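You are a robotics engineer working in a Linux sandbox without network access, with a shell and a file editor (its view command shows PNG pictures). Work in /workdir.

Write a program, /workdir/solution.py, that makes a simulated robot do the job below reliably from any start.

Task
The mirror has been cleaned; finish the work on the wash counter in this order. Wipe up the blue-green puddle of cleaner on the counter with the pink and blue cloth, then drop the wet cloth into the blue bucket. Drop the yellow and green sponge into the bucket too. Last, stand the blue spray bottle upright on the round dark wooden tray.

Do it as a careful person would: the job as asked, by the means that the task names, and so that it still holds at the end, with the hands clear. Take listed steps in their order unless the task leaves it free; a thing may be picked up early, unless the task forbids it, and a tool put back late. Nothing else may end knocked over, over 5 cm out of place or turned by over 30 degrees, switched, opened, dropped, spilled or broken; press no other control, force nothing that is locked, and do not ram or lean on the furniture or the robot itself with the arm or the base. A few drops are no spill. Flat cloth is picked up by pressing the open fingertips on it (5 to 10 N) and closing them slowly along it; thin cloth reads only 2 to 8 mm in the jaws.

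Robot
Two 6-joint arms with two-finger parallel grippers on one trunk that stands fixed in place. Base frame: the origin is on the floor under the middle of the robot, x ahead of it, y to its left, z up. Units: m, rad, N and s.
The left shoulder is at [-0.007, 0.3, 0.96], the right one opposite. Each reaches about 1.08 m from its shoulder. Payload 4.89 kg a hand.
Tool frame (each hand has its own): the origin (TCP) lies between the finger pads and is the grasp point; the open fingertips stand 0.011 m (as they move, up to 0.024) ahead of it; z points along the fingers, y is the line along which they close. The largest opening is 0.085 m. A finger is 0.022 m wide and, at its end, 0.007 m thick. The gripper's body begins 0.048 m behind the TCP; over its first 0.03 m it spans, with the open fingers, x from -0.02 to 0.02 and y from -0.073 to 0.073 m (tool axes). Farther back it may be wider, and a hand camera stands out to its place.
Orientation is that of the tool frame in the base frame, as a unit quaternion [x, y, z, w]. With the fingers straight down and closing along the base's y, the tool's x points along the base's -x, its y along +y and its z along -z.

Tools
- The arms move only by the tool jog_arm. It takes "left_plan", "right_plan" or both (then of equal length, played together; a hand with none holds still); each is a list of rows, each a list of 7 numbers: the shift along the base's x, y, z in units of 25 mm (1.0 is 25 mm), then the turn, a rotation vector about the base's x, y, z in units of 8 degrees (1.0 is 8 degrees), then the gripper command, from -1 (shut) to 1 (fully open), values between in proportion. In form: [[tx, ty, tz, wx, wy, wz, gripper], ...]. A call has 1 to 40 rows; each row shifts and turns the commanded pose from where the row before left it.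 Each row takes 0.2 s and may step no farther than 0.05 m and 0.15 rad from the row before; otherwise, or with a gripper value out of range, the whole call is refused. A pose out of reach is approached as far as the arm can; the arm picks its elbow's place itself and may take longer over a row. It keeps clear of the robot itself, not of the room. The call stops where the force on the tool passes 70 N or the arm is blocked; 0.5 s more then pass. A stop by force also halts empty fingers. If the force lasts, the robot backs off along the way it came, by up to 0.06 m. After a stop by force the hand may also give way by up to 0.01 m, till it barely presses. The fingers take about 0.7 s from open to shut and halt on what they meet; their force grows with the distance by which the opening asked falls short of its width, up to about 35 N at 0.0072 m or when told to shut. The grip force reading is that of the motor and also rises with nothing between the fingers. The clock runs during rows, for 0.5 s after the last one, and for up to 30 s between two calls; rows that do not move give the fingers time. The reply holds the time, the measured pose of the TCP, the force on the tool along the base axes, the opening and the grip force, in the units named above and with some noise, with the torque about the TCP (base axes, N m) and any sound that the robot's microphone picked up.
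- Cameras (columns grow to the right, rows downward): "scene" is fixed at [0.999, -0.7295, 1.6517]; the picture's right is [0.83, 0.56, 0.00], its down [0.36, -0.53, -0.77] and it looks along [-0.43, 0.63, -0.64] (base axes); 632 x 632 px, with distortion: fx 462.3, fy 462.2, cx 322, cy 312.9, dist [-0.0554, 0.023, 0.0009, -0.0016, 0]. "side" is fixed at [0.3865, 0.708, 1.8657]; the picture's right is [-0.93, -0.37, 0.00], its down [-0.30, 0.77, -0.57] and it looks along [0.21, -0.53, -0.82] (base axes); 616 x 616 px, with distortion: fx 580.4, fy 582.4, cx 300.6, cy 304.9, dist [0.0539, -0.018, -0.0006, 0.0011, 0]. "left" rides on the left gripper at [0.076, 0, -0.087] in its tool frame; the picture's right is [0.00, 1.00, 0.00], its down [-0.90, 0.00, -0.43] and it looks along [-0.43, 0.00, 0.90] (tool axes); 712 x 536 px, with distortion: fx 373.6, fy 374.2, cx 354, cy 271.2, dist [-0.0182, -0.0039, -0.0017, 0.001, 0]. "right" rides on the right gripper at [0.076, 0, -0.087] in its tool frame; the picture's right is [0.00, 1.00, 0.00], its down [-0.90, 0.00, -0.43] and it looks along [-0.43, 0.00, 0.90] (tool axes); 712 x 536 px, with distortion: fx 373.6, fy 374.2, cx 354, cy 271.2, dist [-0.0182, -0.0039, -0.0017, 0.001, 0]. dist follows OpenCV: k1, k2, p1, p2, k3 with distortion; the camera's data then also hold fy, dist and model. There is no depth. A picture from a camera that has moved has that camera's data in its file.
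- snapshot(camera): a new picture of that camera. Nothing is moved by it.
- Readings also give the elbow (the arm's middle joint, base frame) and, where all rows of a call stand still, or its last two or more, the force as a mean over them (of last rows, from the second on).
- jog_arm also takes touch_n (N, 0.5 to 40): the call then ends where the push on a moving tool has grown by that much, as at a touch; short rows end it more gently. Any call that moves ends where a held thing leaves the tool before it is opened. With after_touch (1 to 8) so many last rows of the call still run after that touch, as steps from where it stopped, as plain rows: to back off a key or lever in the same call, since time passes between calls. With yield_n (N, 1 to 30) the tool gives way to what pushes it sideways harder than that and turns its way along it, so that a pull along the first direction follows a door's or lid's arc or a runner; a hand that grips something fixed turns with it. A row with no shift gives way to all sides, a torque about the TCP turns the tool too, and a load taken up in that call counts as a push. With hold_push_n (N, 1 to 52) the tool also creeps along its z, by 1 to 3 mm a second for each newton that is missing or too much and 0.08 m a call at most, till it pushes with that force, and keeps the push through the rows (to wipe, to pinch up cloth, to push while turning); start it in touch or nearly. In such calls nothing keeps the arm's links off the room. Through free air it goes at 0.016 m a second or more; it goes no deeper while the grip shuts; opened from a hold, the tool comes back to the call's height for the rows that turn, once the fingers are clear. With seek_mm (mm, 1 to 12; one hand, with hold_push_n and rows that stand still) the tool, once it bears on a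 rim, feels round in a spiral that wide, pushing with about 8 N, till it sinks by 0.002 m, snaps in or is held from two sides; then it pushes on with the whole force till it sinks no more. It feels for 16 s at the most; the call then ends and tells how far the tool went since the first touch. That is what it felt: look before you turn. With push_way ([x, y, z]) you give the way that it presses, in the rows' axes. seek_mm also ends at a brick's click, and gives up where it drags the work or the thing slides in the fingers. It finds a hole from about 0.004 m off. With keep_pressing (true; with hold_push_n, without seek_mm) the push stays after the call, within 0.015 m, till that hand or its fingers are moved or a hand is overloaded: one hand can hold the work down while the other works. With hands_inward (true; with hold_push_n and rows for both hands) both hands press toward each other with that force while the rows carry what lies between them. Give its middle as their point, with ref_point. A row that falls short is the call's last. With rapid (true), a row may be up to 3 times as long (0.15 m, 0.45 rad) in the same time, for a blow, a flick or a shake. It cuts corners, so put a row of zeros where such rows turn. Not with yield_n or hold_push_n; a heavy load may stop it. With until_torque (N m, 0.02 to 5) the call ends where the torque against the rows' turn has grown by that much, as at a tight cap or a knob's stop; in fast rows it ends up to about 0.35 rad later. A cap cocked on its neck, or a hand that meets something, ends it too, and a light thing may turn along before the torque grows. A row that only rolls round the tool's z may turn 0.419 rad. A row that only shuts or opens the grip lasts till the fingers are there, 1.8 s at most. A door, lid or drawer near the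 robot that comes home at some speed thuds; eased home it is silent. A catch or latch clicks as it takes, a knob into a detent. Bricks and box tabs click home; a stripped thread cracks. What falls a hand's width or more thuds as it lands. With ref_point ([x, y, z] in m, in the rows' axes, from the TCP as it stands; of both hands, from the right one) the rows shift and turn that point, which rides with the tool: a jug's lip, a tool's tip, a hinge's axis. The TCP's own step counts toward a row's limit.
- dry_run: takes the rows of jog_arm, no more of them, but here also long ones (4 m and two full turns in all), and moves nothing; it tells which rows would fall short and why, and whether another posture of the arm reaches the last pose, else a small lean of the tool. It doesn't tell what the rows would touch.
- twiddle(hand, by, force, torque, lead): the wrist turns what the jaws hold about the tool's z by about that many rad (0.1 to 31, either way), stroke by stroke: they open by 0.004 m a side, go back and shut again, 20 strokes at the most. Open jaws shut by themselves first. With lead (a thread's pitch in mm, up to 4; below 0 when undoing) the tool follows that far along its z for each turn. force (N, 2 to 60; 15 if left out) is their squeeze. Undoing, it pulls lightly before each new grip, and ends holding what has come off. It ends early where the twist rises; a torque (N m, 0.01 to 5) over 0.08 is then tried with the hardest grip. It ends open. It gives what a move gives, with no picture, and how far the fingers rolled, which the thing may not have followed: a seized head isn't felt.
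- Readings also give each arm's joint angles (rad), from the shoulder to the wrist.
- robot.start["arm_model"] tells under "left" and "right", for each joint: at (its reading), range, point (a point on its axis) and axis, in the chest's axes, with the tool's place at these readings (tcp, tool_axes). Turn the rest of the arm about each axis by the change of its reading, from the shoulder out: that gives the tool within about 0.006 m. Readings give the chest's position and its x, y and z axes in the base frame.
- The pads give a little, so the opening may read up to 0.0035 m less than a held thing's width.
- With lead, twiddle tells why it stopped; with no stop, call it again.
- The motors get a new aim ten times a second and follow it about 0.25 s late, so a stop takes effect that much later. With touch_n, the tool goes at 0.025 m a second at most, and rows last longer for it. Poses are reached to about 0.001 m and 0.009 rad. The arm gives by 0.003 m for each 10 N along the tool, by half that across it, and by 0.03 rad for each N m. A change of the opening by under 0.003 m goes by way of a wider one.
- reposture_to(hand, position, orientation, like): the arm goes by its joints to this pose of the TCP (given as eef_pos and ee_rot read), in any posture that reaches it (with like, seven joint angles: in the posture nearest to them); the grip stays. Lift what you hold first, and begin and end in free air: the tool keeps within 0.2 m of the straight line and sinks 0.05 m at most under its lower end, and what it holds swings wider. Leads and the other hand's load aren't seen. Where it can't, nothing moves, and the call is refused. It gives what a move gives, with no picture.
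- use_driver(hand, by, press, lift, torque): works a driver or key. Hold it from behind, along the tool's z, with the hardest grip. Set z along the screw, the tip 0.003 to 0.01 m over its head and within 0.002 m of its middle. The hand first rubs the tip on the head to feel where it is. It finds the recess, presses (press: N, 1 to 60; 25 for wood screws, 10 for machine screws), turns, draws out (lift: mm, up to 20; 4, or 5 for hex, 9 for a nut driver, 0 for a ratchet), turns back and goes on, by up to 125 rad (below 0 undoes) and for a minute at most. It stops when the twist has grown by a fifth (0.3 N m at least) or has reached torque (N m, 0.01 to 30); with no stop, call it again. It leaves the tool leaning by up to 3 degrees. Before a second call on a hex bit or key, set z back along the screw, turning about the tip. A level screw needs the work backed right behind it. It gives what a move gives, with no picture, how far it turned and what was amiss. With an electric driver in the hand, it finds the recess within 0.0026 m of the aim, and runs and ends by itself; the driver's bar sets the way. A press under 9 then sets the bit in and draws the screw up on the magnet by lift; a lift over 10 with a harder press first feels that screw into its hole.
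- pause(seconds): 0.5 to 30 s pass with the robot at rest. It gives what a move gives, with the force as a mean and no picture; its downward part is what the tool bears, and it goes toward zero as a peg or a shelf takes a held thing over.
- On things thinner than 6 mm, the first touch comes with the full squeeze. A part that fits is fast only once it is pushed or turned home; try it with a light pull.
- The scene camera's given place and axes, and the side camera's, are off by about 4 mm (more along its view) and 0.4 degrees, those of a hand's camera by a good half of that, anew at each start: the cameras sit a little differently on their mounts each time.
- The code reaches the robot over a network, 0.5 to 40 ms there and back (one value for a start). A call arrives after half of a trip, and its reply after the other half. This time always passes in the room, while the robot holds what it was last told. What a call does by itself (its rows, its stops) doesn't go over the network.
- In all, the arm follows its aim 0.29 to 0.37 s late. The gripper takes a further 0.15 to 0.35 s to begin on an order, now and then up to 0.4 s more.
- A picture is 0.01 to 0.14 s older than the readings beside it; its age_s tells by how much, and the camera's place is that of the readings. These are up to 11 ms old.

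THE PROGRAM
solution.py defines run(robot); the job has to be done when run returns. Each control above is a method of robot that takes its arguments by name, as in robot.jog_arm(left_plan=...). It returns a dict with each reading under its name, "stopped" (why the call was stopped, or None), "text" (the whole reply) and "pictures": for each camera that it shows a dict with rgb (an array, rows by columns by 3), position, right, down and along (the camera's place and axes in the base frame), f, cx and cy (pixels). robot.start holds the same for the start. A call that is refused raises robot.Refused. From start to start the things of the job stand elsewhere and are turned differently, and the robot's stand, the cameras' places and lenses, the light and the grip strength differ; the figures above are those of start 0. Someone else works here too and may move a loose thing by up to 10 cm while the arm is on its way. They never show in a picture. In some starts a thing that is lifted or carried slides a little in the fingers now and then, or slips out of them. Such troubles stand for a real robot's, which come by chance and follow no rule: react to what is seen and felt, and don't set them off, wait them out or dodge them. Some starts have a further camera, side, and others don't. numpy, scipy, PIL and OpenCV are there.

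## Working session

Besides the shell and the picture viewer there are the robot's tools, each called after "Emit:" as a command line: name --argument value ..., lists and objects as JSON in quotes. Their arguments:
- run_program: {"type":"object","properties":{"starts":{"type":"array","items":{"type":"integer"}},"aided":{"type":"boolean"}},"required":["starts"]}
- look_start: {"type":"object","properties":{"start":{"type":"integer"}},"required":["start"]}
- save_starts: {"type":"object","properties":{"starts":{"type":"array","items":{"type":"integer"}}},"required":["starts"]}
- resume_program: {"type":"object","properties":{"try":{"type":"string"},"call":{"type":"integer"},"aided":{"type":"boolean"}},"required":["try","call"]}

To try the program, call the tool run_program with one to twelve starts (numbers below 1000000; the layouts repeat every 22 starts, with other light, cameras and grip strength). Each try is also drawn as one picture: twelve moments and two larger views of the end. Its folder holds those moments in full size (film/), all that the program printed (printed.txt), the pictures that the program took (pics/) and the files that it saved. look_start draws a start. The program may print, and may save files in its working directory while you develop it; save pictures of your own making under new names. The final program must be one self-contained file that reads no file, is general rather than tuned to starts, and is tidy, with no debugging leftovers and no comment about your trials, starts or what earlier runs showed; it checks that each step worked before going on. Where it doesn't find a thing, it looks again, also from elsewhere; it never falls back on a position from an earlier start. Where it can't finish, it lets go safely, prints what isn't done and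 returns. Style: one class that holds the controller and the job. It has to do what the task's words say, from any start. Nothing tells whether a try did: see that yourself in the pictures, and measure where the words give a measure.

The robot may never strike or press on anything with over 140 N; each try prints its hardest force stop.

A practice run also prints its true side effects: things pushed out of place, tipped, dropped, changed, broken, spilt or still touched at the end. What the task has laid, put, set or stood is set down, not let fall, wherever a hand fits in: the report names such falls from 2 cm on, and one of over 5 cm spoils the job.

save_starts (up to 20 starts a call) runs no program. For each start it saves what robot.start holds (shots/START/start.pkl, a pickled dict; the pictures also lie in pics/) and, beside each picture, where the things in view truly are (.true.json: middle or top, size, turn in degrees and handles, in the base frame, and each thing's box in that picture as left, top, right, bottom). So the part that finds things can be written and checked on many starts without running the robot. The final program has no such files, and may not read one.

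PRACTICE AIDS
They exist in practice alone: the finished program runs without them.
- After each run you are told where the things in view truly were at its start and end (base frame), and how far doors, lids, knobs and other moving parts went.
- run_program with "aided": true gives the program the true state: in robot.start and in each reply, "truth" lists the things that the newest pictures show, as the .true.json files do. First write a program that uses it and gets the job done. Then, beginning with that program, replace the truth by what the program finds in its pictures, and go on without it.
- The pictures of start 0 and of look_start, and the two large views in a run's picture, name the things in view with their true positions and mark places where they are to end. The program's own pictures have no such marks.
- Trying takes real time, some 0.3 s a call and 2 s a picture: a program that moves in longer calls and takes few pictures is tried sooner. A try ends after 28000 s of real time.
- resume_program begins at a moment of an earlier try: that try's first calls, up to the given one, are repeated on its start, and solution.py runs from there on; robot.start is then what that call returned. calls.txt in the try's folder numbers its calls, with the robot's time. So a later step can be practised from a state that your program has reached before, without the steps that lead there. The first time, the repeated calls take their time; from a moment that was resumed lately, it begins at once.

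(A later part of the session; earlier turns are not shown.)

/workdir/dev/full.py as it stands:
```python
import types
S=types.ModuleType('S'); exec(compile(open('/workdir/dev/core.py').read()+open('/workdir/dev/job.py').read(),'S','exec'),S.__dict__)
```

```bash
cd /workdir/dev; cat job.py
```

```text
    def find_cloth(self):
        """The middle of the cloth where it lies, or None."""
        cloth, other = self.level_map(["pink", "blue"], ["counter", "dark", "white"], 0.02)
        pink = self.level_map(["pink"], [], 0.02)[0] > 0.3
        for patch in self.patches(cloth - other > 0.3, 0.01):
            if patch.sum() * GRID ** 2 > 0.003 and pink[patch].mean() > 0.1:
                return self.grid[patch].mean(0) + 0.02 * UP
        return None

    def find_puddle(self):
        """Map the puddle and the bare counter round it; returns whether there is one."""
        wet, dry = self.level_map(["puddle"], ["dry"], 0.0)
        bare = (dry > 0.3) & (wet < 0.3)
        for patch in self.patches(wet - dry > 0.3, 0.008):
            border = self.grown(patch, 10) & ~self.grown(patch, 6)
            if patch.sum() * GRID ** 2 > 0.002 and bare[border].mean() > 0.5:
                self.wet, self.puddle_size = patch, patch.sum()
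                self.near_puddle = self.grown(patch, 50) & ~self.grown(~bare & ~self.grown(patch, 8), 3)
                return True
        return False

    def room(self, points):
        """The distance of points from the nearest thing on the counter."""
        return np.min([gap for name, gap in self.distances(points).items() if name in self.place], 0)

    def wet_spots(self):
        """What is still wet, droplets left out, in groups of points that the cloth can cover.
        Those nearest to other things come first."""
        spots, groups = [], [self.grid[patch & self.wet] for patch in self.patches(self.grown(self.wet, 8), GRID)]
        while groups:
            points = groups.pop()
            if len(points) * GRID ** 2 > DROPLET_AREA:
                along = points @ np.linalg.eigh(np.cov(points.T))[1][:, -1]
                half = along > (along.max() + along.min()) / 2
                if np.ptp(along) > SPOT_LENGTH:
                    groups += [points[half], points[~half]]
                else:
                    spots.append(points)
        return sorted(spots, key=lambda points: self.room(points).min())

    def locate(self, name):
        """Find a thing anywhere on the counter in the newest views; returns whether it is there."""
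        if name == "puddle":
            return self.find_puddle()
        if name == "cloth":
            self.cloth = self.find_cloth()
            return self.cloth is not None
        place, match = self.fit(name)
        if name == "sponge" and "bucket" in self.place:
            match *= np.linalg.norm(place[:2] - self.place["bucket"][:2]) > BUCKET_FOOT_RADIUS
        if match > LEAST_MATCH[name]:
            self.place[name] = place
        return match > LEAST_MATCH[name]

    def survey(self):
        """Find all that should be on the counter, looking from other places for what is missing."""
        missing = [name for name in ("bucket", "tray", "bottle", "sponge", "cloth") if name not in self.binned | {self.held}]
        missing += ["puddle"] * (self.wet is None)
        for index, (left, right) in enumerate(LOOKOUTS):
            if self.clearance(left, hand="left") > 0:
                self.travel(left, hand="left")
            if not self.held:
                self.travel(right)
            self.look("right", "left", *self.fixed_cameras * bool(index or self.held))
            missing = [name for name in missing if not self.locate(name)]
            if not missing:
                break
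        if "sponge" in missing:
            self.place.pop("sponge", None)
        if set(missing) - {"cloth", "sponge"}:
            raise RuntimeError("not found: " + ", ".join(missing))

    def follow(self, target=None, close=False):
        """Look again and follow what has been moved; returns whether anything has. The target is
        measured anew and must be seen. With close, only the right hand looks, and only at it."""
        self.look("right", *(() if close else ("left", *self.fixed_cameras)))
        moved = False
        for name in self.place.keys() & {target} if close else self.place:
            place, match = self.fit(name, self.place[name])
            if match < LEAST_MATCH[name]:
                if name == target:
                    raise RuntimeError(f"the {name} is no longer where it was")
                continue
            shifted = self.apart(name, place, self.place[name]) > 0.02
            if shifted or name == target:
                self.place[name] = place
            moved |= shifted
        if target == "cloth":
            cloth = self.find_cloth()
            if cloth is None:
                raise RuntimeError("the cloth is no longer where it was")
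            moved |= np.linalg.norm(cloth - self.cloth) > 0.03
            if not close:
                self.cloth = cloth
        return moved

    def sponge_in_fingers(self):
        self.look("right")
        view, pose = self.views[0], self.pose()
        between = pose[:3] + self.circle(0.012, 0.005, 12) @ self.tool_axes(pose[None])[0].T
        mask = view["is"]["green"] | view["is"]["yellow"]
        return self.sample(view, mask.astype(np.float32), between[None]).mean() > 0.3

    def seen_in_bucket(self, name):
        """Whether the right hand, above the bucket, sees the thing down in it and not higher up."""
        self.look("right")
        view, place = self.views[0], self.place["bucket"][None]
        bottom = self.outline(view, self.placed(np.vstack([self.circle(0.1, 0), self.circle(0.115, 0.11)]), place)[0])
        rim = self.outline(view, self.placed(self.circle(BUCKET_RIM_RADIUS - 0.015, BUCKET_HEIGHT), place)[0])
        down = self.colour_mask(view, COLOURS_IN_SHADE[name]) & bottom & rim
        up = self.colour_mask(view, COLOURS_IN_LIGHT[name]) & rim & ~bottom
        return down.sum() > 400 and up.sum() < 2000

    # ------------------------------------------------------------------ choosing postures

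    def best_posture(self, make, ranges, cost=None, touching=(), enough=0.03):
        """Search numbers in these ranges for those whose hand poses, make(numbers), keep the arm
        clear at the least cost and with the least turning and leaning. Returns those poses."""
        (low, high), now = np.transpose(ranges), self.pose()
        numbers = self.rng.uniform(low, high, (1500, len(low)))
        for round_ in range(8):
            poses = make(numbers)
            gap = self.clearance(poses, touching).min(1)
            turning = np.linalg.norm(poses[:, 0, 3:] - now[3:], axis=1)
            price = (0.025 * (poses[:, 0, 4:] ** 2).sum(1) + 0.004 * turning + 0.01 * np.minimum(turning, 0.4)
                     + (cost(numbers, poses) if cost else 0) - np.minimum(gap, enough) - 3 * np.minimum(gap - 0.015, 0))
            order = np.argsort(price)
            best, best_gap = poses[order[0]], gap[order[0]]
            kept = numbers[order[:12 if round_ < 2 else 4]]
            nearby = np.repeat(kept, 40, axis=0)
            nearby += self.rng.normal(size=nearby.shape) * (high - low) * 0.08 * 0.65 ** round_
            numbers = np.vstack([kept, np.clip(nearby, low, high)])
        if best_gap < 0.002:
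            raise RuntimeError("there is no room for the arm")
        return best

    @staticmethod
    def at(positions, angles):
        """For each set of angles, the hand poses at its row of positions."""
        return np.concatenate([positions, np.repeat(angles[:, None], positions.shape[1], 1)], 2)

    def approach_line(self, poses, backs, ups=0.0):
        """For each pose, those that stand back from it along the fingers and above it."""
        along = self.tool_axes(poses)[:, None, :, 2]
        return self.at(poses[:, None, :3] - np.reshape(backs, (-1, 1)) * along + np.outer(ups, UP), poses[:, 3:])

    def grasps_across(self, name, height, angles):
        """Grasps of a thing across its narrow side, turned as near to these angles as that allows."""
        x, y, turn = self.place[name]
        poses = np.c_[np.tile([x, y, COUNTER_Z + height], (len(angles), 1)), angles]
        poses[:, 3] = turn + np.pi * np.round((poses[:, 3] - turn) / np.pi)
        return poses

    def raised(self, height):
        return self.pose() + np.r_[height * UP, 0, 0, 0]

    def arrive(self, plan, target=None):
        """Go to the first pose of a plan and look, till everything has stayed where it was seen."""
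        for _ in range(4):
            poses = plan()
            self.travel(poses[0])
            if not self.follow(target):
                return plan() if target else poses
        raise RuntimeError("things keep moving")

    def close_in(self, plan, target, touching):
        """Bring the open fingers to the plan's second pose and take a close look at the target."""
        self.travel(self.arrive(plan, target)[1], touching)
        if self.follow(target, close=True):
            raise RuntimeError(f"the {target} has been moved")
        poses = plan()
        self.travel(poses[1], touching)
        return poses

    def reach_round(self, plan, target, touching):
        """Put the open fingers round the target, at the plan's third pose."""
        poses = self.close_in(plan, target, touching)
        if self.feel_towards(poses[2], force=4) or self.follow(target, close=True):
            self.jog(self.rows(poses[1:2], step=0.015))
            raise RuntimeError(f"the {target} is not between the fingers")
        return poses

    # ------------------------------------------------------------------ the cloth and the puddle

    def take_cloth(self):
        touching = ("counter", "tray")

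        def make(angles):
            pinches = np.c_[np.tile(self.cloth, (len(angles), 1)), angles, np.zeros(len(angles))]
            return self.approach_line(pinches, (0.1, 0, 0), (0.05, 0.05, 0))

        poses = self.close_in(lambda: self.best_posture(make, [TURNS, (-0.95, 0.95)], None, touching), "cloth", touching)
        if not self.feel_towards(poses[2] - np.r_[0.02 * UP, 0, 0, 0], force=4):
            raise RuntimeError("the fingers did not meet the cloth")
        self.set_opening(0, 10, hold_push_n=6, push_way=[0, 0, -1])
        self.held, self.load = "cloth", CLOTH_BALLS
        self.jog(self.rows([self.raised(0.05), poses[0]], step=0.02))

    def circles(self, spot):
        """Two small circles on a wet spot. The cloth pushes some liquid before it, so they begin
        on the side of the nearest thing, and they keep a little off it."""
        middle = spot[:, :2].mean(0)
        axes = np.linalg.svd(spot[:, :2] - middle, full_matrices=False)[2]
        radii = np.clip(0.25 * np.ptp(spot[:, :2] @ axes.T, axis=0), 0.011, 0.016)
        ring = self.circle(1, COUNTER_Z + 0.028, 8)
        ring[:, :2] = middle + (ring[:, :2] * radii) @ axes
        path = ring[(self.room(ring).argmin() + np.arange(15)) % len(ring)]
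        shifted = path[:, None] + np.vstack([self.circle(radius, 0, 24) for radius in np.arange(0, 0.06, 0.004)])
        return shifted[np.arange(len(path)), np.minimum(self.room(shifted), 0.024).argmax(1)]

    def rubbing_poses(self, spot):
        """A pose above a wet spot, then those that rub it. The cloth bears on the counter ahead of
        leaning fingers. Where the arm has no room, the circles may be shifted a little."""
        path = self.circles(spot)
        path = np.vstack([path[0] + 0.07 * UP, path])

        def make(numbers):
            along = self.tool_axes(np.c_[np.zeros((len(numbers), 3)), numbers[:, :3]])[:, :2, 2]
            shifts = np.c_[numbers[:, 3:] - 0.035 * along, np.zeros(len(numbers))]
            return self.at(path + shifts[:, None], numbers[:, :3])

        self.load = CLOTH_BALLS * [1, 1, 0.5, 0.1]
        try:
            return self.best_posture(make, [TURNS, (-0.95, 0.95), (-0.95, 0.95), (-0.03, 0.03), (-0.03, 0.03)],
                                     lambda numbers, _: 1.5 * np.hypot(*numbers[:, 3:].T), ("counter",), 0.022)
        finally:
            self.load = CLOTH_BALLS

    def rub(self, poses):
        self.travel(poses[0])
        self.jog(self.rows([poses[1] + np.r_[0.025 * UP, 0, 0, 0]], step=0.016))
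        if not self.feel_towards(poses[1] - np.r_[0.025 * UP, 0, 0, 0]):
            raise RuntimeError("the cloth did not meet the counter")
        poses[1:, 2] = self.pose()[2]
        self.jog(self.rows(poses[2:], step=0.009), hold_push_n=5, push_way=[0, 0, -1])
        self.jog(self.rows([self.raised(poses[0, 2] - poses[1, 2])], step=0.022))

    def inspect_counter(self):
        """Hold the cloth out of the left hand's sight, towards the tray, and see what is still wet.
        What is hidden counts as it was."""
        now, left = self.pose(), self.pose("left")
        eye = left[:3] + self.tool_axes(left[None])[0] @ CAMERA_PLACE
        area = self.grid[self.grown(self.wet, 20)]
        sights = self.unit(area[::len(area) // 30 + 1] - eye)

        def make(numbers):
            towards_tray = numbers[:, :1] * (self.place["tray"][:2] - now[:2])
            return (now + np.c_[towards_tray, numbers[:, 1:]])[:, None]

        def cost(_, poses):
            centres, radii, *_ = self.body("right", poses[:, 0])
            squares = ((centres - eye) ** 2).sum(-1)[..., None] - ((centres - eye) @ sights.T) ** 2
            return 0.15 * (squares < (radii[:, None] + 0.02) ** 2).any(1).mean(1) + 0.08 * self.length(poses[:, 0] - now)

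        self.travel(self.best_posture(make, [(0, 1), (0.03, 0.35), (-1, 1), (-0.6, 0.6), (-0.6, 0.6)], cost, (), 0.04)[0])
        self.follow()
        wet, dry = self.level_map(["wet"], ["dry"], 0.0)
        self.wet = self.near_puddle & ((wet - dry > 0.3) | self.wet & (wet + dry < 0.1))

    def wipe_up(self):
        self.travel(LEFT_WATCH, hand="left")
        for _ in range(WIPING_ROUNDS):
            spots = self.wet_spots()
            if not spots:
                return
            if not self.held:
                if self.cloth is None:
                    raise RuntimeError("the cloth is not found")
                self.take_cloth()
            self.rub(self.arrive(lambda: self.rubbing_poses(spots[0])))
            for spot in spots[1:]:
                self.rub(self.rubbing_poses(spot))
            self.inspect_counter()
        if self.wet.sum() > 0.05 * self.puddle_size:
            raise RuntimeError("the counter is still wet")

    # ------------------------------------------------------------------ the bucket

    def take_sponge(self):
        """Grip the sponge gently across its width: off its middle or askew only for want of room."""
        touching = ("counter", "sponge")

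        def make(numbers):
            grasps, turn = self.grasps_across("sponge", 0.026, numbers[:, :3]), self.place["sponge"][2]
            grasps[:, :2] += np.outer(numbers[:, 3], [np.cos(turn), np.sin(turn)])
            grasps[:, 3] += numbers[:, 4]
            return self.approach_line(grasps, (0.14, 0.055, 0))

        def plan():
            return self.best_posture(make, [TURNS, (-0.95, 0.95), (-0.2, 0.2), (-0.025, 0.025), (-0.35, 0.35)],
                                     lambda numbers, _: abs(numbers[:, 2:]) @ [0.05, 0.8, 0.08], touching)

        poses = self.reach_round(plan, "sponge", touching)
        for width in np.arange(0.049, 0.015, -0.007):
            self.set_opening(width)
            if self.reading["right_gripper_width"] > width + 0.0015:
                break
        self.jog(self.rows([self.raised(0.015), poses[1] + np.r_[0.015 * UP, 0, 0, 0]], step=0.015))
        if not self.sponge_in_fingers():
            raise RuntimeError("the sponge is not in the fingers")
        self.held, self.load = "sponge", SPONGE_BALLS
        del self.place["sponge"]

    def bucket_poses(self):
        """A pose above the bucket from which the hand's camera sees into it, and one below that,
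        as low as the arm has room for, with the load in the middle of the opening."""
        middle, rim = np.r_[self.place["bucket"][:2], COUNTER_Z], COUNTER_Z + BUCKET_HEIGHT

        def make(numbers):
            low = np.c_[np.tile(middle[:2], (len(numbers), 1)), numbers]
            low[:, :2] -= 0.02 * self.tool_axes(low)[:, :2, 2]
            high = low.copy()
            high[:, 2] = rim + 0.115
            return np.stack([high, low], 1)

        def cost(numbers, poses):
            axes = self.tool_axes(poses[:, 0])
            sight = self.unit(middle - poses[:, 0, :3] - axes @ CAMERA_PLACE)
            off_centre = np.arccos(np.clip((sight * (axes @ CAMERA_ALONG)).sum(1), -1, 1))
            return 0.25 * numbers[:, 0] + 0.1 * np.maximum(off_centre - 0.4, 0)

        return self.best_posture(make, [(rim - 0.08, rim + 0.07), TURNS, (-1.15, 1.15), (-1.15, 1.15)], cost, (), 0.025)

    def put_in_bucket(self, name):
        self.travel(LEFT_ASIDE, hand="left")
        if not self.held and name == "sponge" and "sponge" in self.place:
            self.take_sponge()
        elif not self.held and name == "cloth" and self.cloth is not None:
            self.take_cloth()
        poses = self.arrive(self.bucket_poses, "bucket")
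        self.travel(poses[0])
        for shake in range(3):
            if shake or self.held:
                self.jog(self.rows(poses[1:], step=0.025, touching=()))
                if shake:
                    self.set_opening(0)
                self.release()
                self.jog(self.rows(poses[:1], step=0.025))
            if self.seen_in_bucket(name):
                self.binned.add(name)
                self.travel(RIGHT_WATCH)
                return
        raise RuntimeError(f"the {name} is not in the bucket")

    # ------------------------------------------------------------------ the bottle

    def bottle_on_tray(self):
        return np.linalg.norm(self.place["bottle"][:2] - self.place["tray"][:2]) < 0.035

    def take_bottle(self):
        """Grip the spray's head by its flat sides, clear of the trigger, at a lean of the hand that
        also reaches the tray."""
        def make(numbers):
            grasps = self.grasps_across("bottle", HEAD_GRASP_HEIGHT, numbers[:, :3])
            ends = grasps.copy()
            ends[:, :2] = self.place["tray"][:2]
            ends[:, 3] += numbers[:, 3]
            return np.concatenate([self.approach_line(grasps, (0.14, 0.055, 0)),
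                                   self.approach_line(ends, (0.08, 0, 0), (0, 0, CARRY_HEIGHT))], 1)

        def plan():
            return self.best_posture(make, [TURNS, (-0.65, 0.65), (0, 0), (-2.5, 2.5)],
                                     lambda numbers, _: 0.003 * abs(numbers[:, 3]), ("bottle",))

        self.reach_round(plan, "bottle", ("bottle",))
        self.set_opening(0, 5)
        if not 0.018 < self.reading["right_gripper_width"] < 0.03:
            self.release()
            raise RuntimeError("the fingers did not close on the spray's head")
        self.held = "bottle"
        del self.place["bottle"]
        self.jog(self.rows([self.raised(CARRY_HEIGHT)], step=0.015))

    def stand_bottle(self):
        self.travel(LEFT_WATCH, hand="left")
        if not self.held:
            if self.bottle_on_tray():
                return
            self.take_bottle()

        def make(numbers):
            ends = np.tile(self.pose(), (len(numbers), 1))
            ends[:, :2] = self.place["tray"][:2] + numbers[:, :2]
            ends[:, 3] += numbers[:, 2]
            return self.approach_line(ends, (0, 0), (0, -CARRY_HEIGHT))

        for _ in range(4):
            end = self.best_posture(make, [(-0.02, 0.02), (-0.02, 0.02), (-2.5, 2.5)],
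                                    lambda numbers, _: 1.5 * np.hypot(*numbers[:, :2].T))[0]
            self.jog(self.rows([end], step=0.025, touching=()))
            if not self.follow("tray"):
                break
        else:
            raise RuntimeError("the tray keeps moving")
        if not self.feel_towards(self.raised(-CARRY_HEIGHT - 0.01)):
            raise RuntimeError("the spray did not meet the tray")
        self.release(5)
        self.place["bottle"] = self.pose()[[0, 1, 3]]
        self.jog(self.rows(self.approach_line(self.pose()[None], (0.09,))[0], step=0.02))
        self.survey()
        if not self.bottle_on_tray():
            raise RuntimeError("the spray does not stand on the tray")

    # ------------------------------------------------------------------ the whole job

    def recover(self):
        """After a mishap, find out what the hand still holds, and draw an empty hand back."""
        if self.held == "sponge" and not self.sponge_in_fingers():
            self.held, self.load = None, self.load[:0]
        if not self.held:
            touching = ("counter", *self.place)
            back = self.approach_line(self.pose()[None], (0.06,), (0.01,))[0]
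            if self.pose()[2] < COUNTER_Z + 0.35 and self.clearance(back, touching)[0] > 0.005:
                self.jog(self.rows(back, step=0.02))
            self.travel(RIGHT_WATCH)
            self.release()

    def persist(self, title, step):
        """Try a step till it has worked, taking stock anew after each mishap."""
        for attempt in range(ATTEMPTS):
            try:
                if attempt:
                    self.recover()
                if attempt or not self.held:
                    self.survey()
                step()
                return True
            except (RuntimeError, self.robot.Refused) as mishap:
                print(f"While trying to {title}: {mishap}")
        return False

    def let_go(self):
        """Lower what the hand holds as far as there is room, open the fingers and draw back."""
        if self.held:
            below = self.approach_line(self.pose()[None], np.zeros(60), -0.01 * np.arange(60))[0]
            free = (self.clearance(below, ("counter", "tray")) > 0) & (below[:, 2] > COUNTER_Z + 0.02)
            self.feel_towards(below[max(free.argmin() - 1, 0)])
            self.release(5)
        self.recover()

    def run(self):
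        steps = [("wipe up the puddle", self.wipe_up),
                 ("drop the cloth into the bucket", lambda: self.put_in_bucket("cloth")),
                 ("drop the sponge into the bucket", lambda: self.put_in_bucket("sponge")),
                 ("stand the spray on the tray", self.stand_bottle)]
        while steps and self.persist(*steps[0]):
            steps.pop(0)
        if not steps:
            print("The job is done.")
            return
        print("Not done: " + "; ".join(title for title, _ in steps))
        try:
            self.let_go()
        except (RuntimeError, self.robot.Refused) as mishap:
            print(f"While letting go: {mishap}")


def run(robot):
    WashCounterJob(robot).run()
```

```bash
cd /workdir/dev; sed -n 250,275p core.py; cat mockall.sh; cat t_per.py; cat t_mock.py; cat log.py; nproc
```

```text
            from_end = np.minimum(fine, marks[-1] - fine)
            stride = np.minimum.reduce([stride, np.maximum(0.5 * gap + 0.3 * from_corner, 0.01),
                                        0.008 + 0.6 * from_end])
        turning = np.linalg.norm(np.gradient(along(fine)[:, 3:], fine, axis=0), axis=1)
        count = np.r_[0, np.cumsum(np.diff(fine) * np.maximum(1 / stride, turning / 0.125)[1:])]
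        poses = along(np.interp(np.linspace(0, count[-1], int(count[-1]) + 2), count, fine))
        frames = Rotation.from_matrix(self.tool_axes(poses))
        turns = (frames[1:] * frames[:-1].inv()).as_rotvec()
        return np.c_[np.diff(poses[:, :3], axis=0) / 0.025, turns / np.radians(8),
                     np.full(len(turns), self.grip[hand])]

    def jog(self, rows, hand="right", **options):
        """Play the rows. Returns whether they ended at a touch that was asked for, and raises
        if they were stopped otherwise or the hand has lost what it held."""
        for part in np.array_split(rows, -(-len(rows) // 40)):
            self.reading = self.robot.jog_arm(**{hand + "_plan": part.tolist()}, **options)
            if self.held and self.reading["right_gripper_width"] < THINNEST_HOLD:
                lost, self.held, self.load = self.held, None, self.load[:0]
                raise RuntimeError(f"the {lost} is not in the fingers")
            if self.reading["stopped"]:
                if "touch_n" in options and "as much as was asked" in self.reading["stopped"]:
                    return True
                raise RuntimeError(self.reading["stopped"])
        return False

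    def travel(self, goal, touching=(), hand="right"):
cd /workdir/dev; (timeout 570 python3 t_mock.py 0 1 2 3 4 5 6 7 8 9 10 > /tmp/m1.txt 2>&1 & timeout 570 python3 t_mock.py 11 12 13 14 15 16 17 18 19 20 21 > /tmp/m2.txt 2>&1; wait); cat /tmp/m1.txt /tmp/m2.txt
import sys,time,pickle,glob,types; sys.path.insert(0,'/workdir/dev')
from full import S; from data import *
np.set_printoptions(precision=3,suppress=True,linewidth=170)
W=pickle.load(open('/workdir/dev/worlds.pkl','rb'))
def test(s,cams):
    d,T=start(s); j=S.WashCounterJob(types.SimpleNamespace(start=d)); w=W[s%22]
    j.views=[j.describe(c,d['pictures'][c]) for c in cams if c in d['pictures']]; o='%2d '%s; bad=False
    for n in('bucket','tray','bottle','sponge'):
        b,q=j.fit(n); j.place[n]=b; tr=np.r_[w[n],0][:3]; er=(b[:2]-tr[:2])*1000; per={'bottle':360,'sponge':180}.get(n,1); ey=(np.degrees(b[2]-tr[2])+per/2)%per-per/2
        o+='| %s %3d %3d %3d %.2f '%(n[:3],*er,ey,q); bad|=np.hypot(*er)>12 or abs(ey)>10 or q<S.LEAST_MATCH[n]+0.08
    c=j.find_cloth(); ok=j.find_puddle(); o+='| cloth %s'%(None if c is None else np.round(1000*(c[:2]-w['cloth']['centre'][:2])))+' pud %s'%(j.wet.sum() if ok else None)
    bad|=c is None or not ok or not 1700<j.wet.sum()<2150
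    return o,bad
for s in map(int,sys.argv[2:]):
    o,bad=test(s,sys.argv[1].split(','))
    if bad: print(o,flush=True)
from mock import *
import types
S=types.ModuleType('S'); exec(open('/workdir/dev/core.py').read()+open('/workdir/dev/job.py').read(),S.__dict__)
class J(S.WashCounterJob):
    gaps=None
    def look(s,*c): pass
    def fit(s,name,near=None):
        w=s.robot.w
        return (w[name].copy(),0.9) if name in w else (np.zeros(3),0)
    def find_cloth(s): return np.r_[s.robot.w['cloth'][:2],0.82] if 'cloth' in s.robot.w else None
    def level_map(s,*a):
        m=np.zeros(s.grid.shape[:2]); ij=np.round((s.robot.wet[:,:2]-s.grid[0,0,:2])/0.002).astype(int); m[ij[:,1],ij[:,0]]=1
        return m,1-m
    def sponge_in_fingers(s): return s.robot.held=='sponge'
    def seen_in_bucket(s,n): return n+'_in' in s.robot.w
    def best_posture(s,*a):
        r=super().best_posture(*a); g=int(1000*s.clearance(r,a[3] if len(a)>3 else ()).min()); who=sys._getframe(1).f_code.co_qualname.split('.')[1]
        s.gaps.setdefault(who,[]).append(g); s.poses.append((who,r[-1].round(2).tolist(),g)); return r
if __name__=='__main__':
  for n in map(int,sys.argv[1:] or range(22)):
    f=Fake(n); j=J(f); j.gaps={}; j.poses=[]; f.job=j; out=io.StringIO(); t=time.time()
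    with contextlib.redirect_stdout(out): j.run()
    open(f'/tmp/mock{n}.txt','w').write('\n'.join(map(str,j.poses)))
    print(n,'sim %.0f cloth %.0f cpu %.0f'%(f.t,f.tc,time.time()-t),' '.join(f"{k[:9]} {min(v)}" for k,v in j.gaps.items()),'wipes',len(j.gaps.get('rubbing_poses',[])),out.getvalue().replace('\n','|')[:300],flush=True)


import time, pickle, sys, traceback, builtins
np.set_printoptions(precision=3, suppress=True, linewidth=200)
_log=None
def note(*a):
    global _log
    _log=_log or open('log.txt','w'); builtins.print(*a,file=_log,flush=True)
def print(*a): builtins.print(*a); note('!!',*a)
class Logged:
    def __init__(s, r): s.r=r; s.start=r.start; s.Refused=r.Refused; s.n=0; s.known={}; s.last=r.start
    def __getattr__(s, name):
        def call(**k):
            t=time.time(); st=getattr(s.r,name)(**k); s.n+=1
            if name=='snapshot':
                pickle.dump({a:b for a,b in s.last.items() if a not in('pictures','arm_model')}, open(f"reading_{s.n:03d}.pkl",'wb'))
                for th in st.get('truth') or []:
                    if th['name'] not in('cleaning cloth','bucket','sponge','glass cleaner spray','round tray') or th['name']=='round tray' and 'top' not in th: continue
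                    c=np.array(th.get('centre',th.get('top')))
                    if th['name'] not in s.known or np.linalg.norm(c-s.known[th['name']])>0.002:
                        s.known[th['name']]=c; note(f"  TRUE#{s.n} {th['name']} {c} yaw {th.get('yaw')} tilt {th.get('tilt')}")
            elif 'clock' in st:
                s.last=st
                h='left' if 'left_plan' in k and 'right_plan' not in k else 'right'
                o={a:b for a,b in k.items() if 'plan' not in a and a!='push_way'}
                ex=[l for l in st['text'].split('\n') if not l.startswith(('left','right','chest','clock','stopped in'))]
                note(f"#{s.n} {h[0]}{len(k.get(h+'_plan',[]))} t={st['clock']} ({time.time()-t:.0f}s) {st[h+'_eef_pos']} F={st[h+'_wrist_force']} T={st[h+'_wrist_torque']} w={st[h+'_gripper_width']}/{st[h+'_gripper_force']} {o or ''} {(st['stopped'] or '')[:160]} {ex or ''}")
            return st
        return call
def spy(name,show):
    f=getattr(WashCounterJob,name)
    def g(self,*a,**k):
        r=f(self,*a,**k); note('   ',show(self,a,r)); return r
    setattr(WashCounterJob,name,g)
spy('fit',lambda j,a,r:f"{a[0]} {r[0]} {r[1]:.2f}")
spy('best_posture',lambda j,a,r:f"posture {r[-1]} {j.clearance(r,a[3] if len(a)>3 else ()).min():.3f}")
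spy('find_cloth',lambda j,a,r:f"cloth {r}")
spy('circles',lambda j,a,r:f"path {r[:9,:2].round(3).tolist()}")
spy('wet_spots',lambda j,a,r:f"wet left {j.wet.sum()} {[(len(p),p.mean(0)[:2].round(3).tolist()) for p in r]}")
spy('seen_in_bucket',lambda j,a,r:f"in bucket {a[0]} {r}")
spy('sponge_in_fingers',lambda j,a,r:f"sponge in fingers {r}")
def run(robot):
    WashCounterJob(Logged(robot)).run()
2
```

```bash
cd /workdir/dev; export OMP_NUM_THREADS=1; python t_per.py right,left 5023 5031; python t_per.py right,left,scene 5023 5031; ls ../shots/5023 ../shots/5023/pics
```

```text
5023 | buc  -4  -2   0 0.99 | tra  -7   0   0 0.86 | bot  -6   1   0 0.90 | spo  -1   0   0 0.92 | cloth None pud 1970
5031 | buc   1  -1   0 0.99 | tra  -8   2   0 0.82 | bot   0   4   3 0.85 | spo   0   0   0 0.94 | cloth [8. 3.] pud 1288
5031 | buc  -4  -4   0 0.98 | tra  -8   2   0 0.79 | bot   0   4   3 0.77 | spo   0   0   0 0.93 | cloth [-1.  1.] pud 1310
../shots/5023:
pics
start.pkl

../shots/5023/pics:
000_left.json
000_left.png
000_left.true.json
000_right.json
000_right.png
000_right.true.json
000_scene.json
000_scene.png
000_scene.true.json
000_side.json
000_side.png
000_side.true.json
```

```bash
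cd /workdir/dev; python - <<'E'
import cv2,numpy as np
rows=[]
for s in (5023,5031):
    ims=[cv2.imread(f'../shots/{s}/pics/000_{c}.png') for c in ('left','right')]
    ims=[cv2.resize(i,(712,536)) for i in ims]
    rows.append(np.hstack(ims))
cv2.imwrite('../view/a.png',np.vstack(rows))
E
```

```text
(no output)
```

View /workdir/view/a.png

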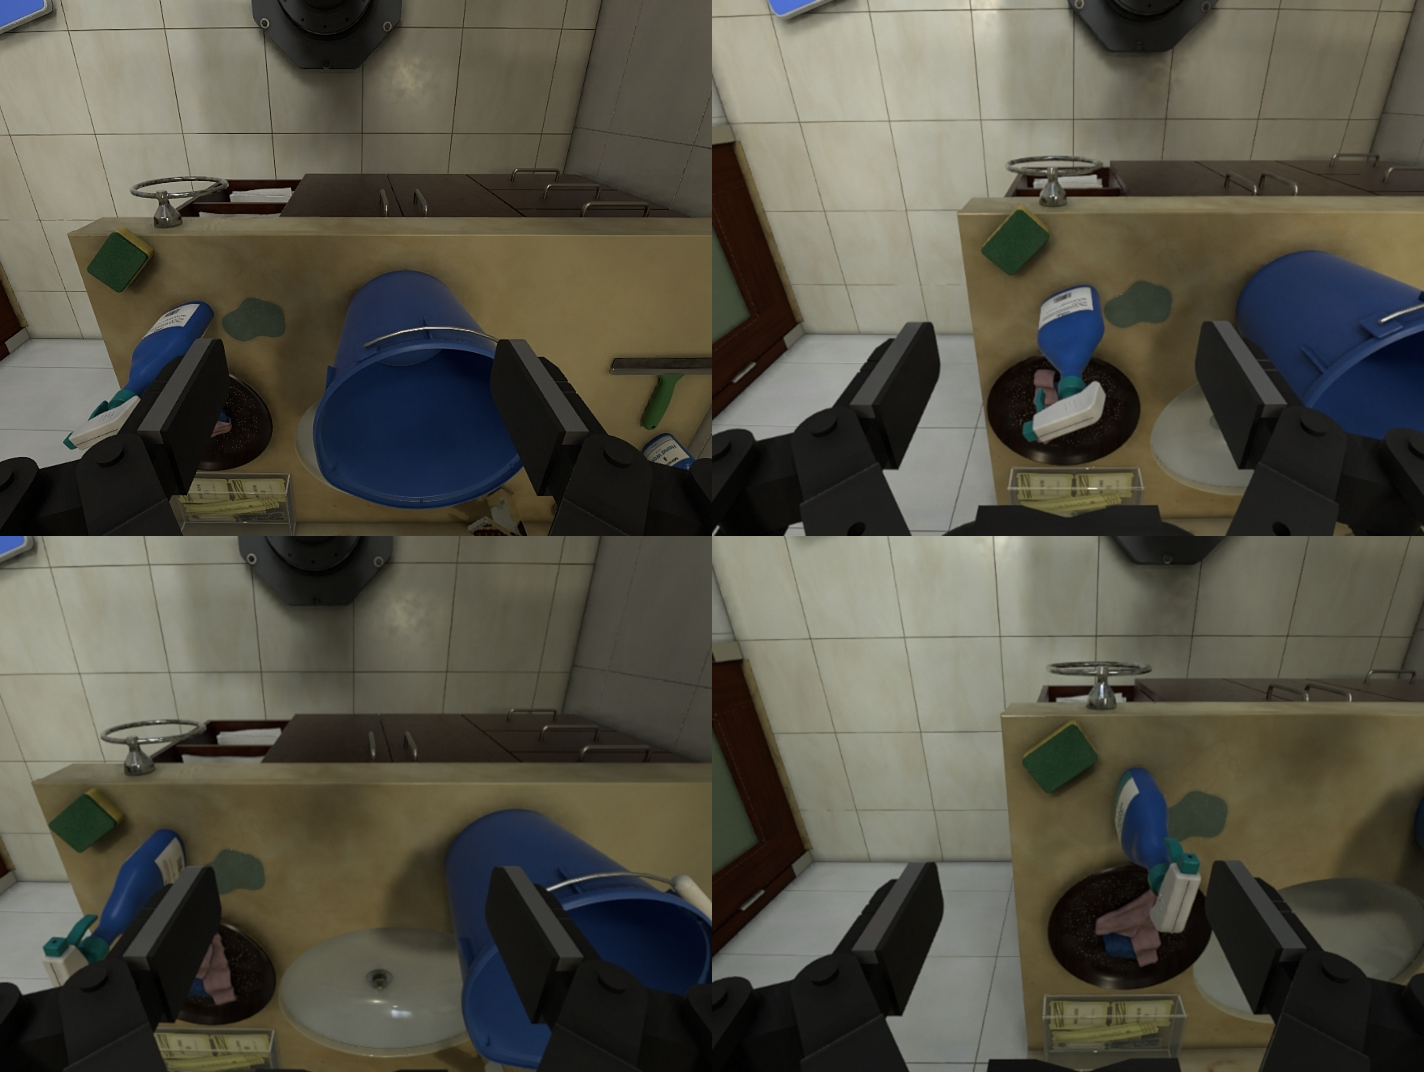

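```bash
cd /workdir/dev; export OMP_NUM_THREADS=1; bash mockall.sh
```

```text
0 sim 152 cloth 60 cpu 32 take_clot 32 rubbing_p 22 inspect_c 85 bucket_po 24 take_spon 31 take_bott 30 stand_bot 29 wipes 4 The job is done.|
1 sim 143 cloth 58 cpu 29 take_clot 30 rubbing_p 21 inspect_c 69 bucket_po 24 take_spon 34 take_bott 30 stand_bot 30 wipes 4 The job is done.|
2 sim 144 cloth 54 cpu 25 take_clot 29 rubbing_p 22 inspect_c 48 bucket_po 15 take_spon 30 take_bott 30 stand_bot 30 wipes 4 The job is done.|
3 sim 150 cloth 59 cpu 29 take_clot 30 rubbing_p 21 inspect_c 43 bucket_po 24 take_spon 34 take_bott 30 stand_bot 31 wipes 4 The job is done.|
4 sim 149 cloth 59 cpu 29 take_clot 30 rubbing_p 21 inspect_c 40 bucket_po 24 take_spon 17 take_bott 30 stand_bot 31 wipes 4 The job is done.|
5 sim 151 cloth 58 cpu 30 take_clot 24 rubbing_p 21 inspect_c 85 bucket_po 25 take_spon 29 take_bott 30 stand_bot 32 wipes 4 The job is done.|
6 sim 143 cloth 55 cpu 29 take_clot 30 rubbing_p 22 inspect_c 89 bucket_po 24 take_spon 29 take_bott 30 stand_bot 30 wipes 4 The job is done.|
7 sim 143 cloth 59 cpu 33 take_clot 30 rubbing_p 19 inspect_c 41 bucket_po 17 take_spon 34 take_bott 30 stand_bot 31 wipes 4 The job is done.|
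8 sim 145 cloth 59 cpu 30 take_clot 30 rubbing_p 15 inspect_c 42 bucket_po 15 take_spon 32 take_bott 30 stand_bot 31 wipes 4 The job is done.|
9 sim 150 cloth 57 cpu 27 take_clot 16 rubbing_p 21 inspect_c 77 bucket_po 24 take_spon 22 take_bott 30 stand_bot 30 wipes 4 The job is done.|
10 sim 149 cloth 58 cpu 27 take_clot 24 rubbing_p 22 inspect_c 40 bucket_po 15 take_spon 33 take_bott 30 stand_bot 30 wipes 4 The job is done.|
11 sim 142 cloth 56 cpu 29 take_clot 29 rubbing_p 22 inspect_c 48 bucket_po 14 take_spon 34 take_bott 30 stand_bot 30 wipes 4 The job is done.|
12 sim 144 cloth 59 cpu 31 take_clot 28 rubbing_p 22 inspect_c 48 bucket_po 15 take_spon 34 take_bott 29 stand_bot 30 wipes 4 The job is done.|
13 sim 146 cloth 65 cpu 30 take_clot 29 rubbing_p 20 inspect_c 40 bucket_po 15 take_spon 34 take_bott 30 stand_bot 52 wipes 4 The job is done.|
14 sim 142 cloth 56 cpu 28 take_clot 29 rubbing_p 21 inspect_c 39 bucket_po 15 take_spon 17 take_bott 30 stand_bot 60 wipes 4 The job is done.|
15 sim 150 cloth 64 cpu 29 take_clot 30 rubbing_p 20 inspect_c 40 bucket_po 24 take_spon 34 take_bott 30 stand_bot 30 wipes 4 The job is done.|
16 sim 144 cloth 57 cpu 28 take_clot 31 rubbing_p 21 inspect_c 112 bucket_po 25 take_spon 14 take_bott 30 stand_bot 31 wipes 4 The job is done.|
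17 sim 146 cloth 58 cpu 30 take_clot 30 rubbing_p 21 inspect_c 41 bucket_po 24 take_spon 34 take_bott 30 stand_bot 30 wipes 4 The job is done.|
18 sim 148 cloth 58 cpu 29 take_clot 29 rubbing_p 21 inspect_c 76 bucket_po 24 take_spon 29 take_bott 30 stand_bot 30 wipes 4 The job is done.|
19 sim 147 cloth 56 cpu 30 take_clot 27 rubbing_p 22 inspect_c 68 bucket_po 23 take_spon 29 take_bott 30 stand_bot 39 wipes 4 The job is done.|
20 sim 158 cloth 65 cpu 30 take_clot 30 rubbing_p 15 inspect_c 40 bucket_po 24 take_spon 29 take_bott 30 stand_bot 30 wipes 4 The job is done.|
21 sim 147 cloth 59 cpu 28 take_clot 29 rubbing_p 22 inspect_c 41 bucket_po 24 take_spon 34 take_bott 30 stand_bot 31 wipes 4 The job is done.|
```

```bash
cd /workdir; cat dev/core.py dev/job.py > solution.py; python -c "import ast;ast.parse(open('solution.py').read())"; python -m pyflakes solution.py 2>&1 | head; grep -n "truth\|open(" solution.py; cp solution.py dev/final_012.py
```

```text
python3.13: No module named pyflakes
```

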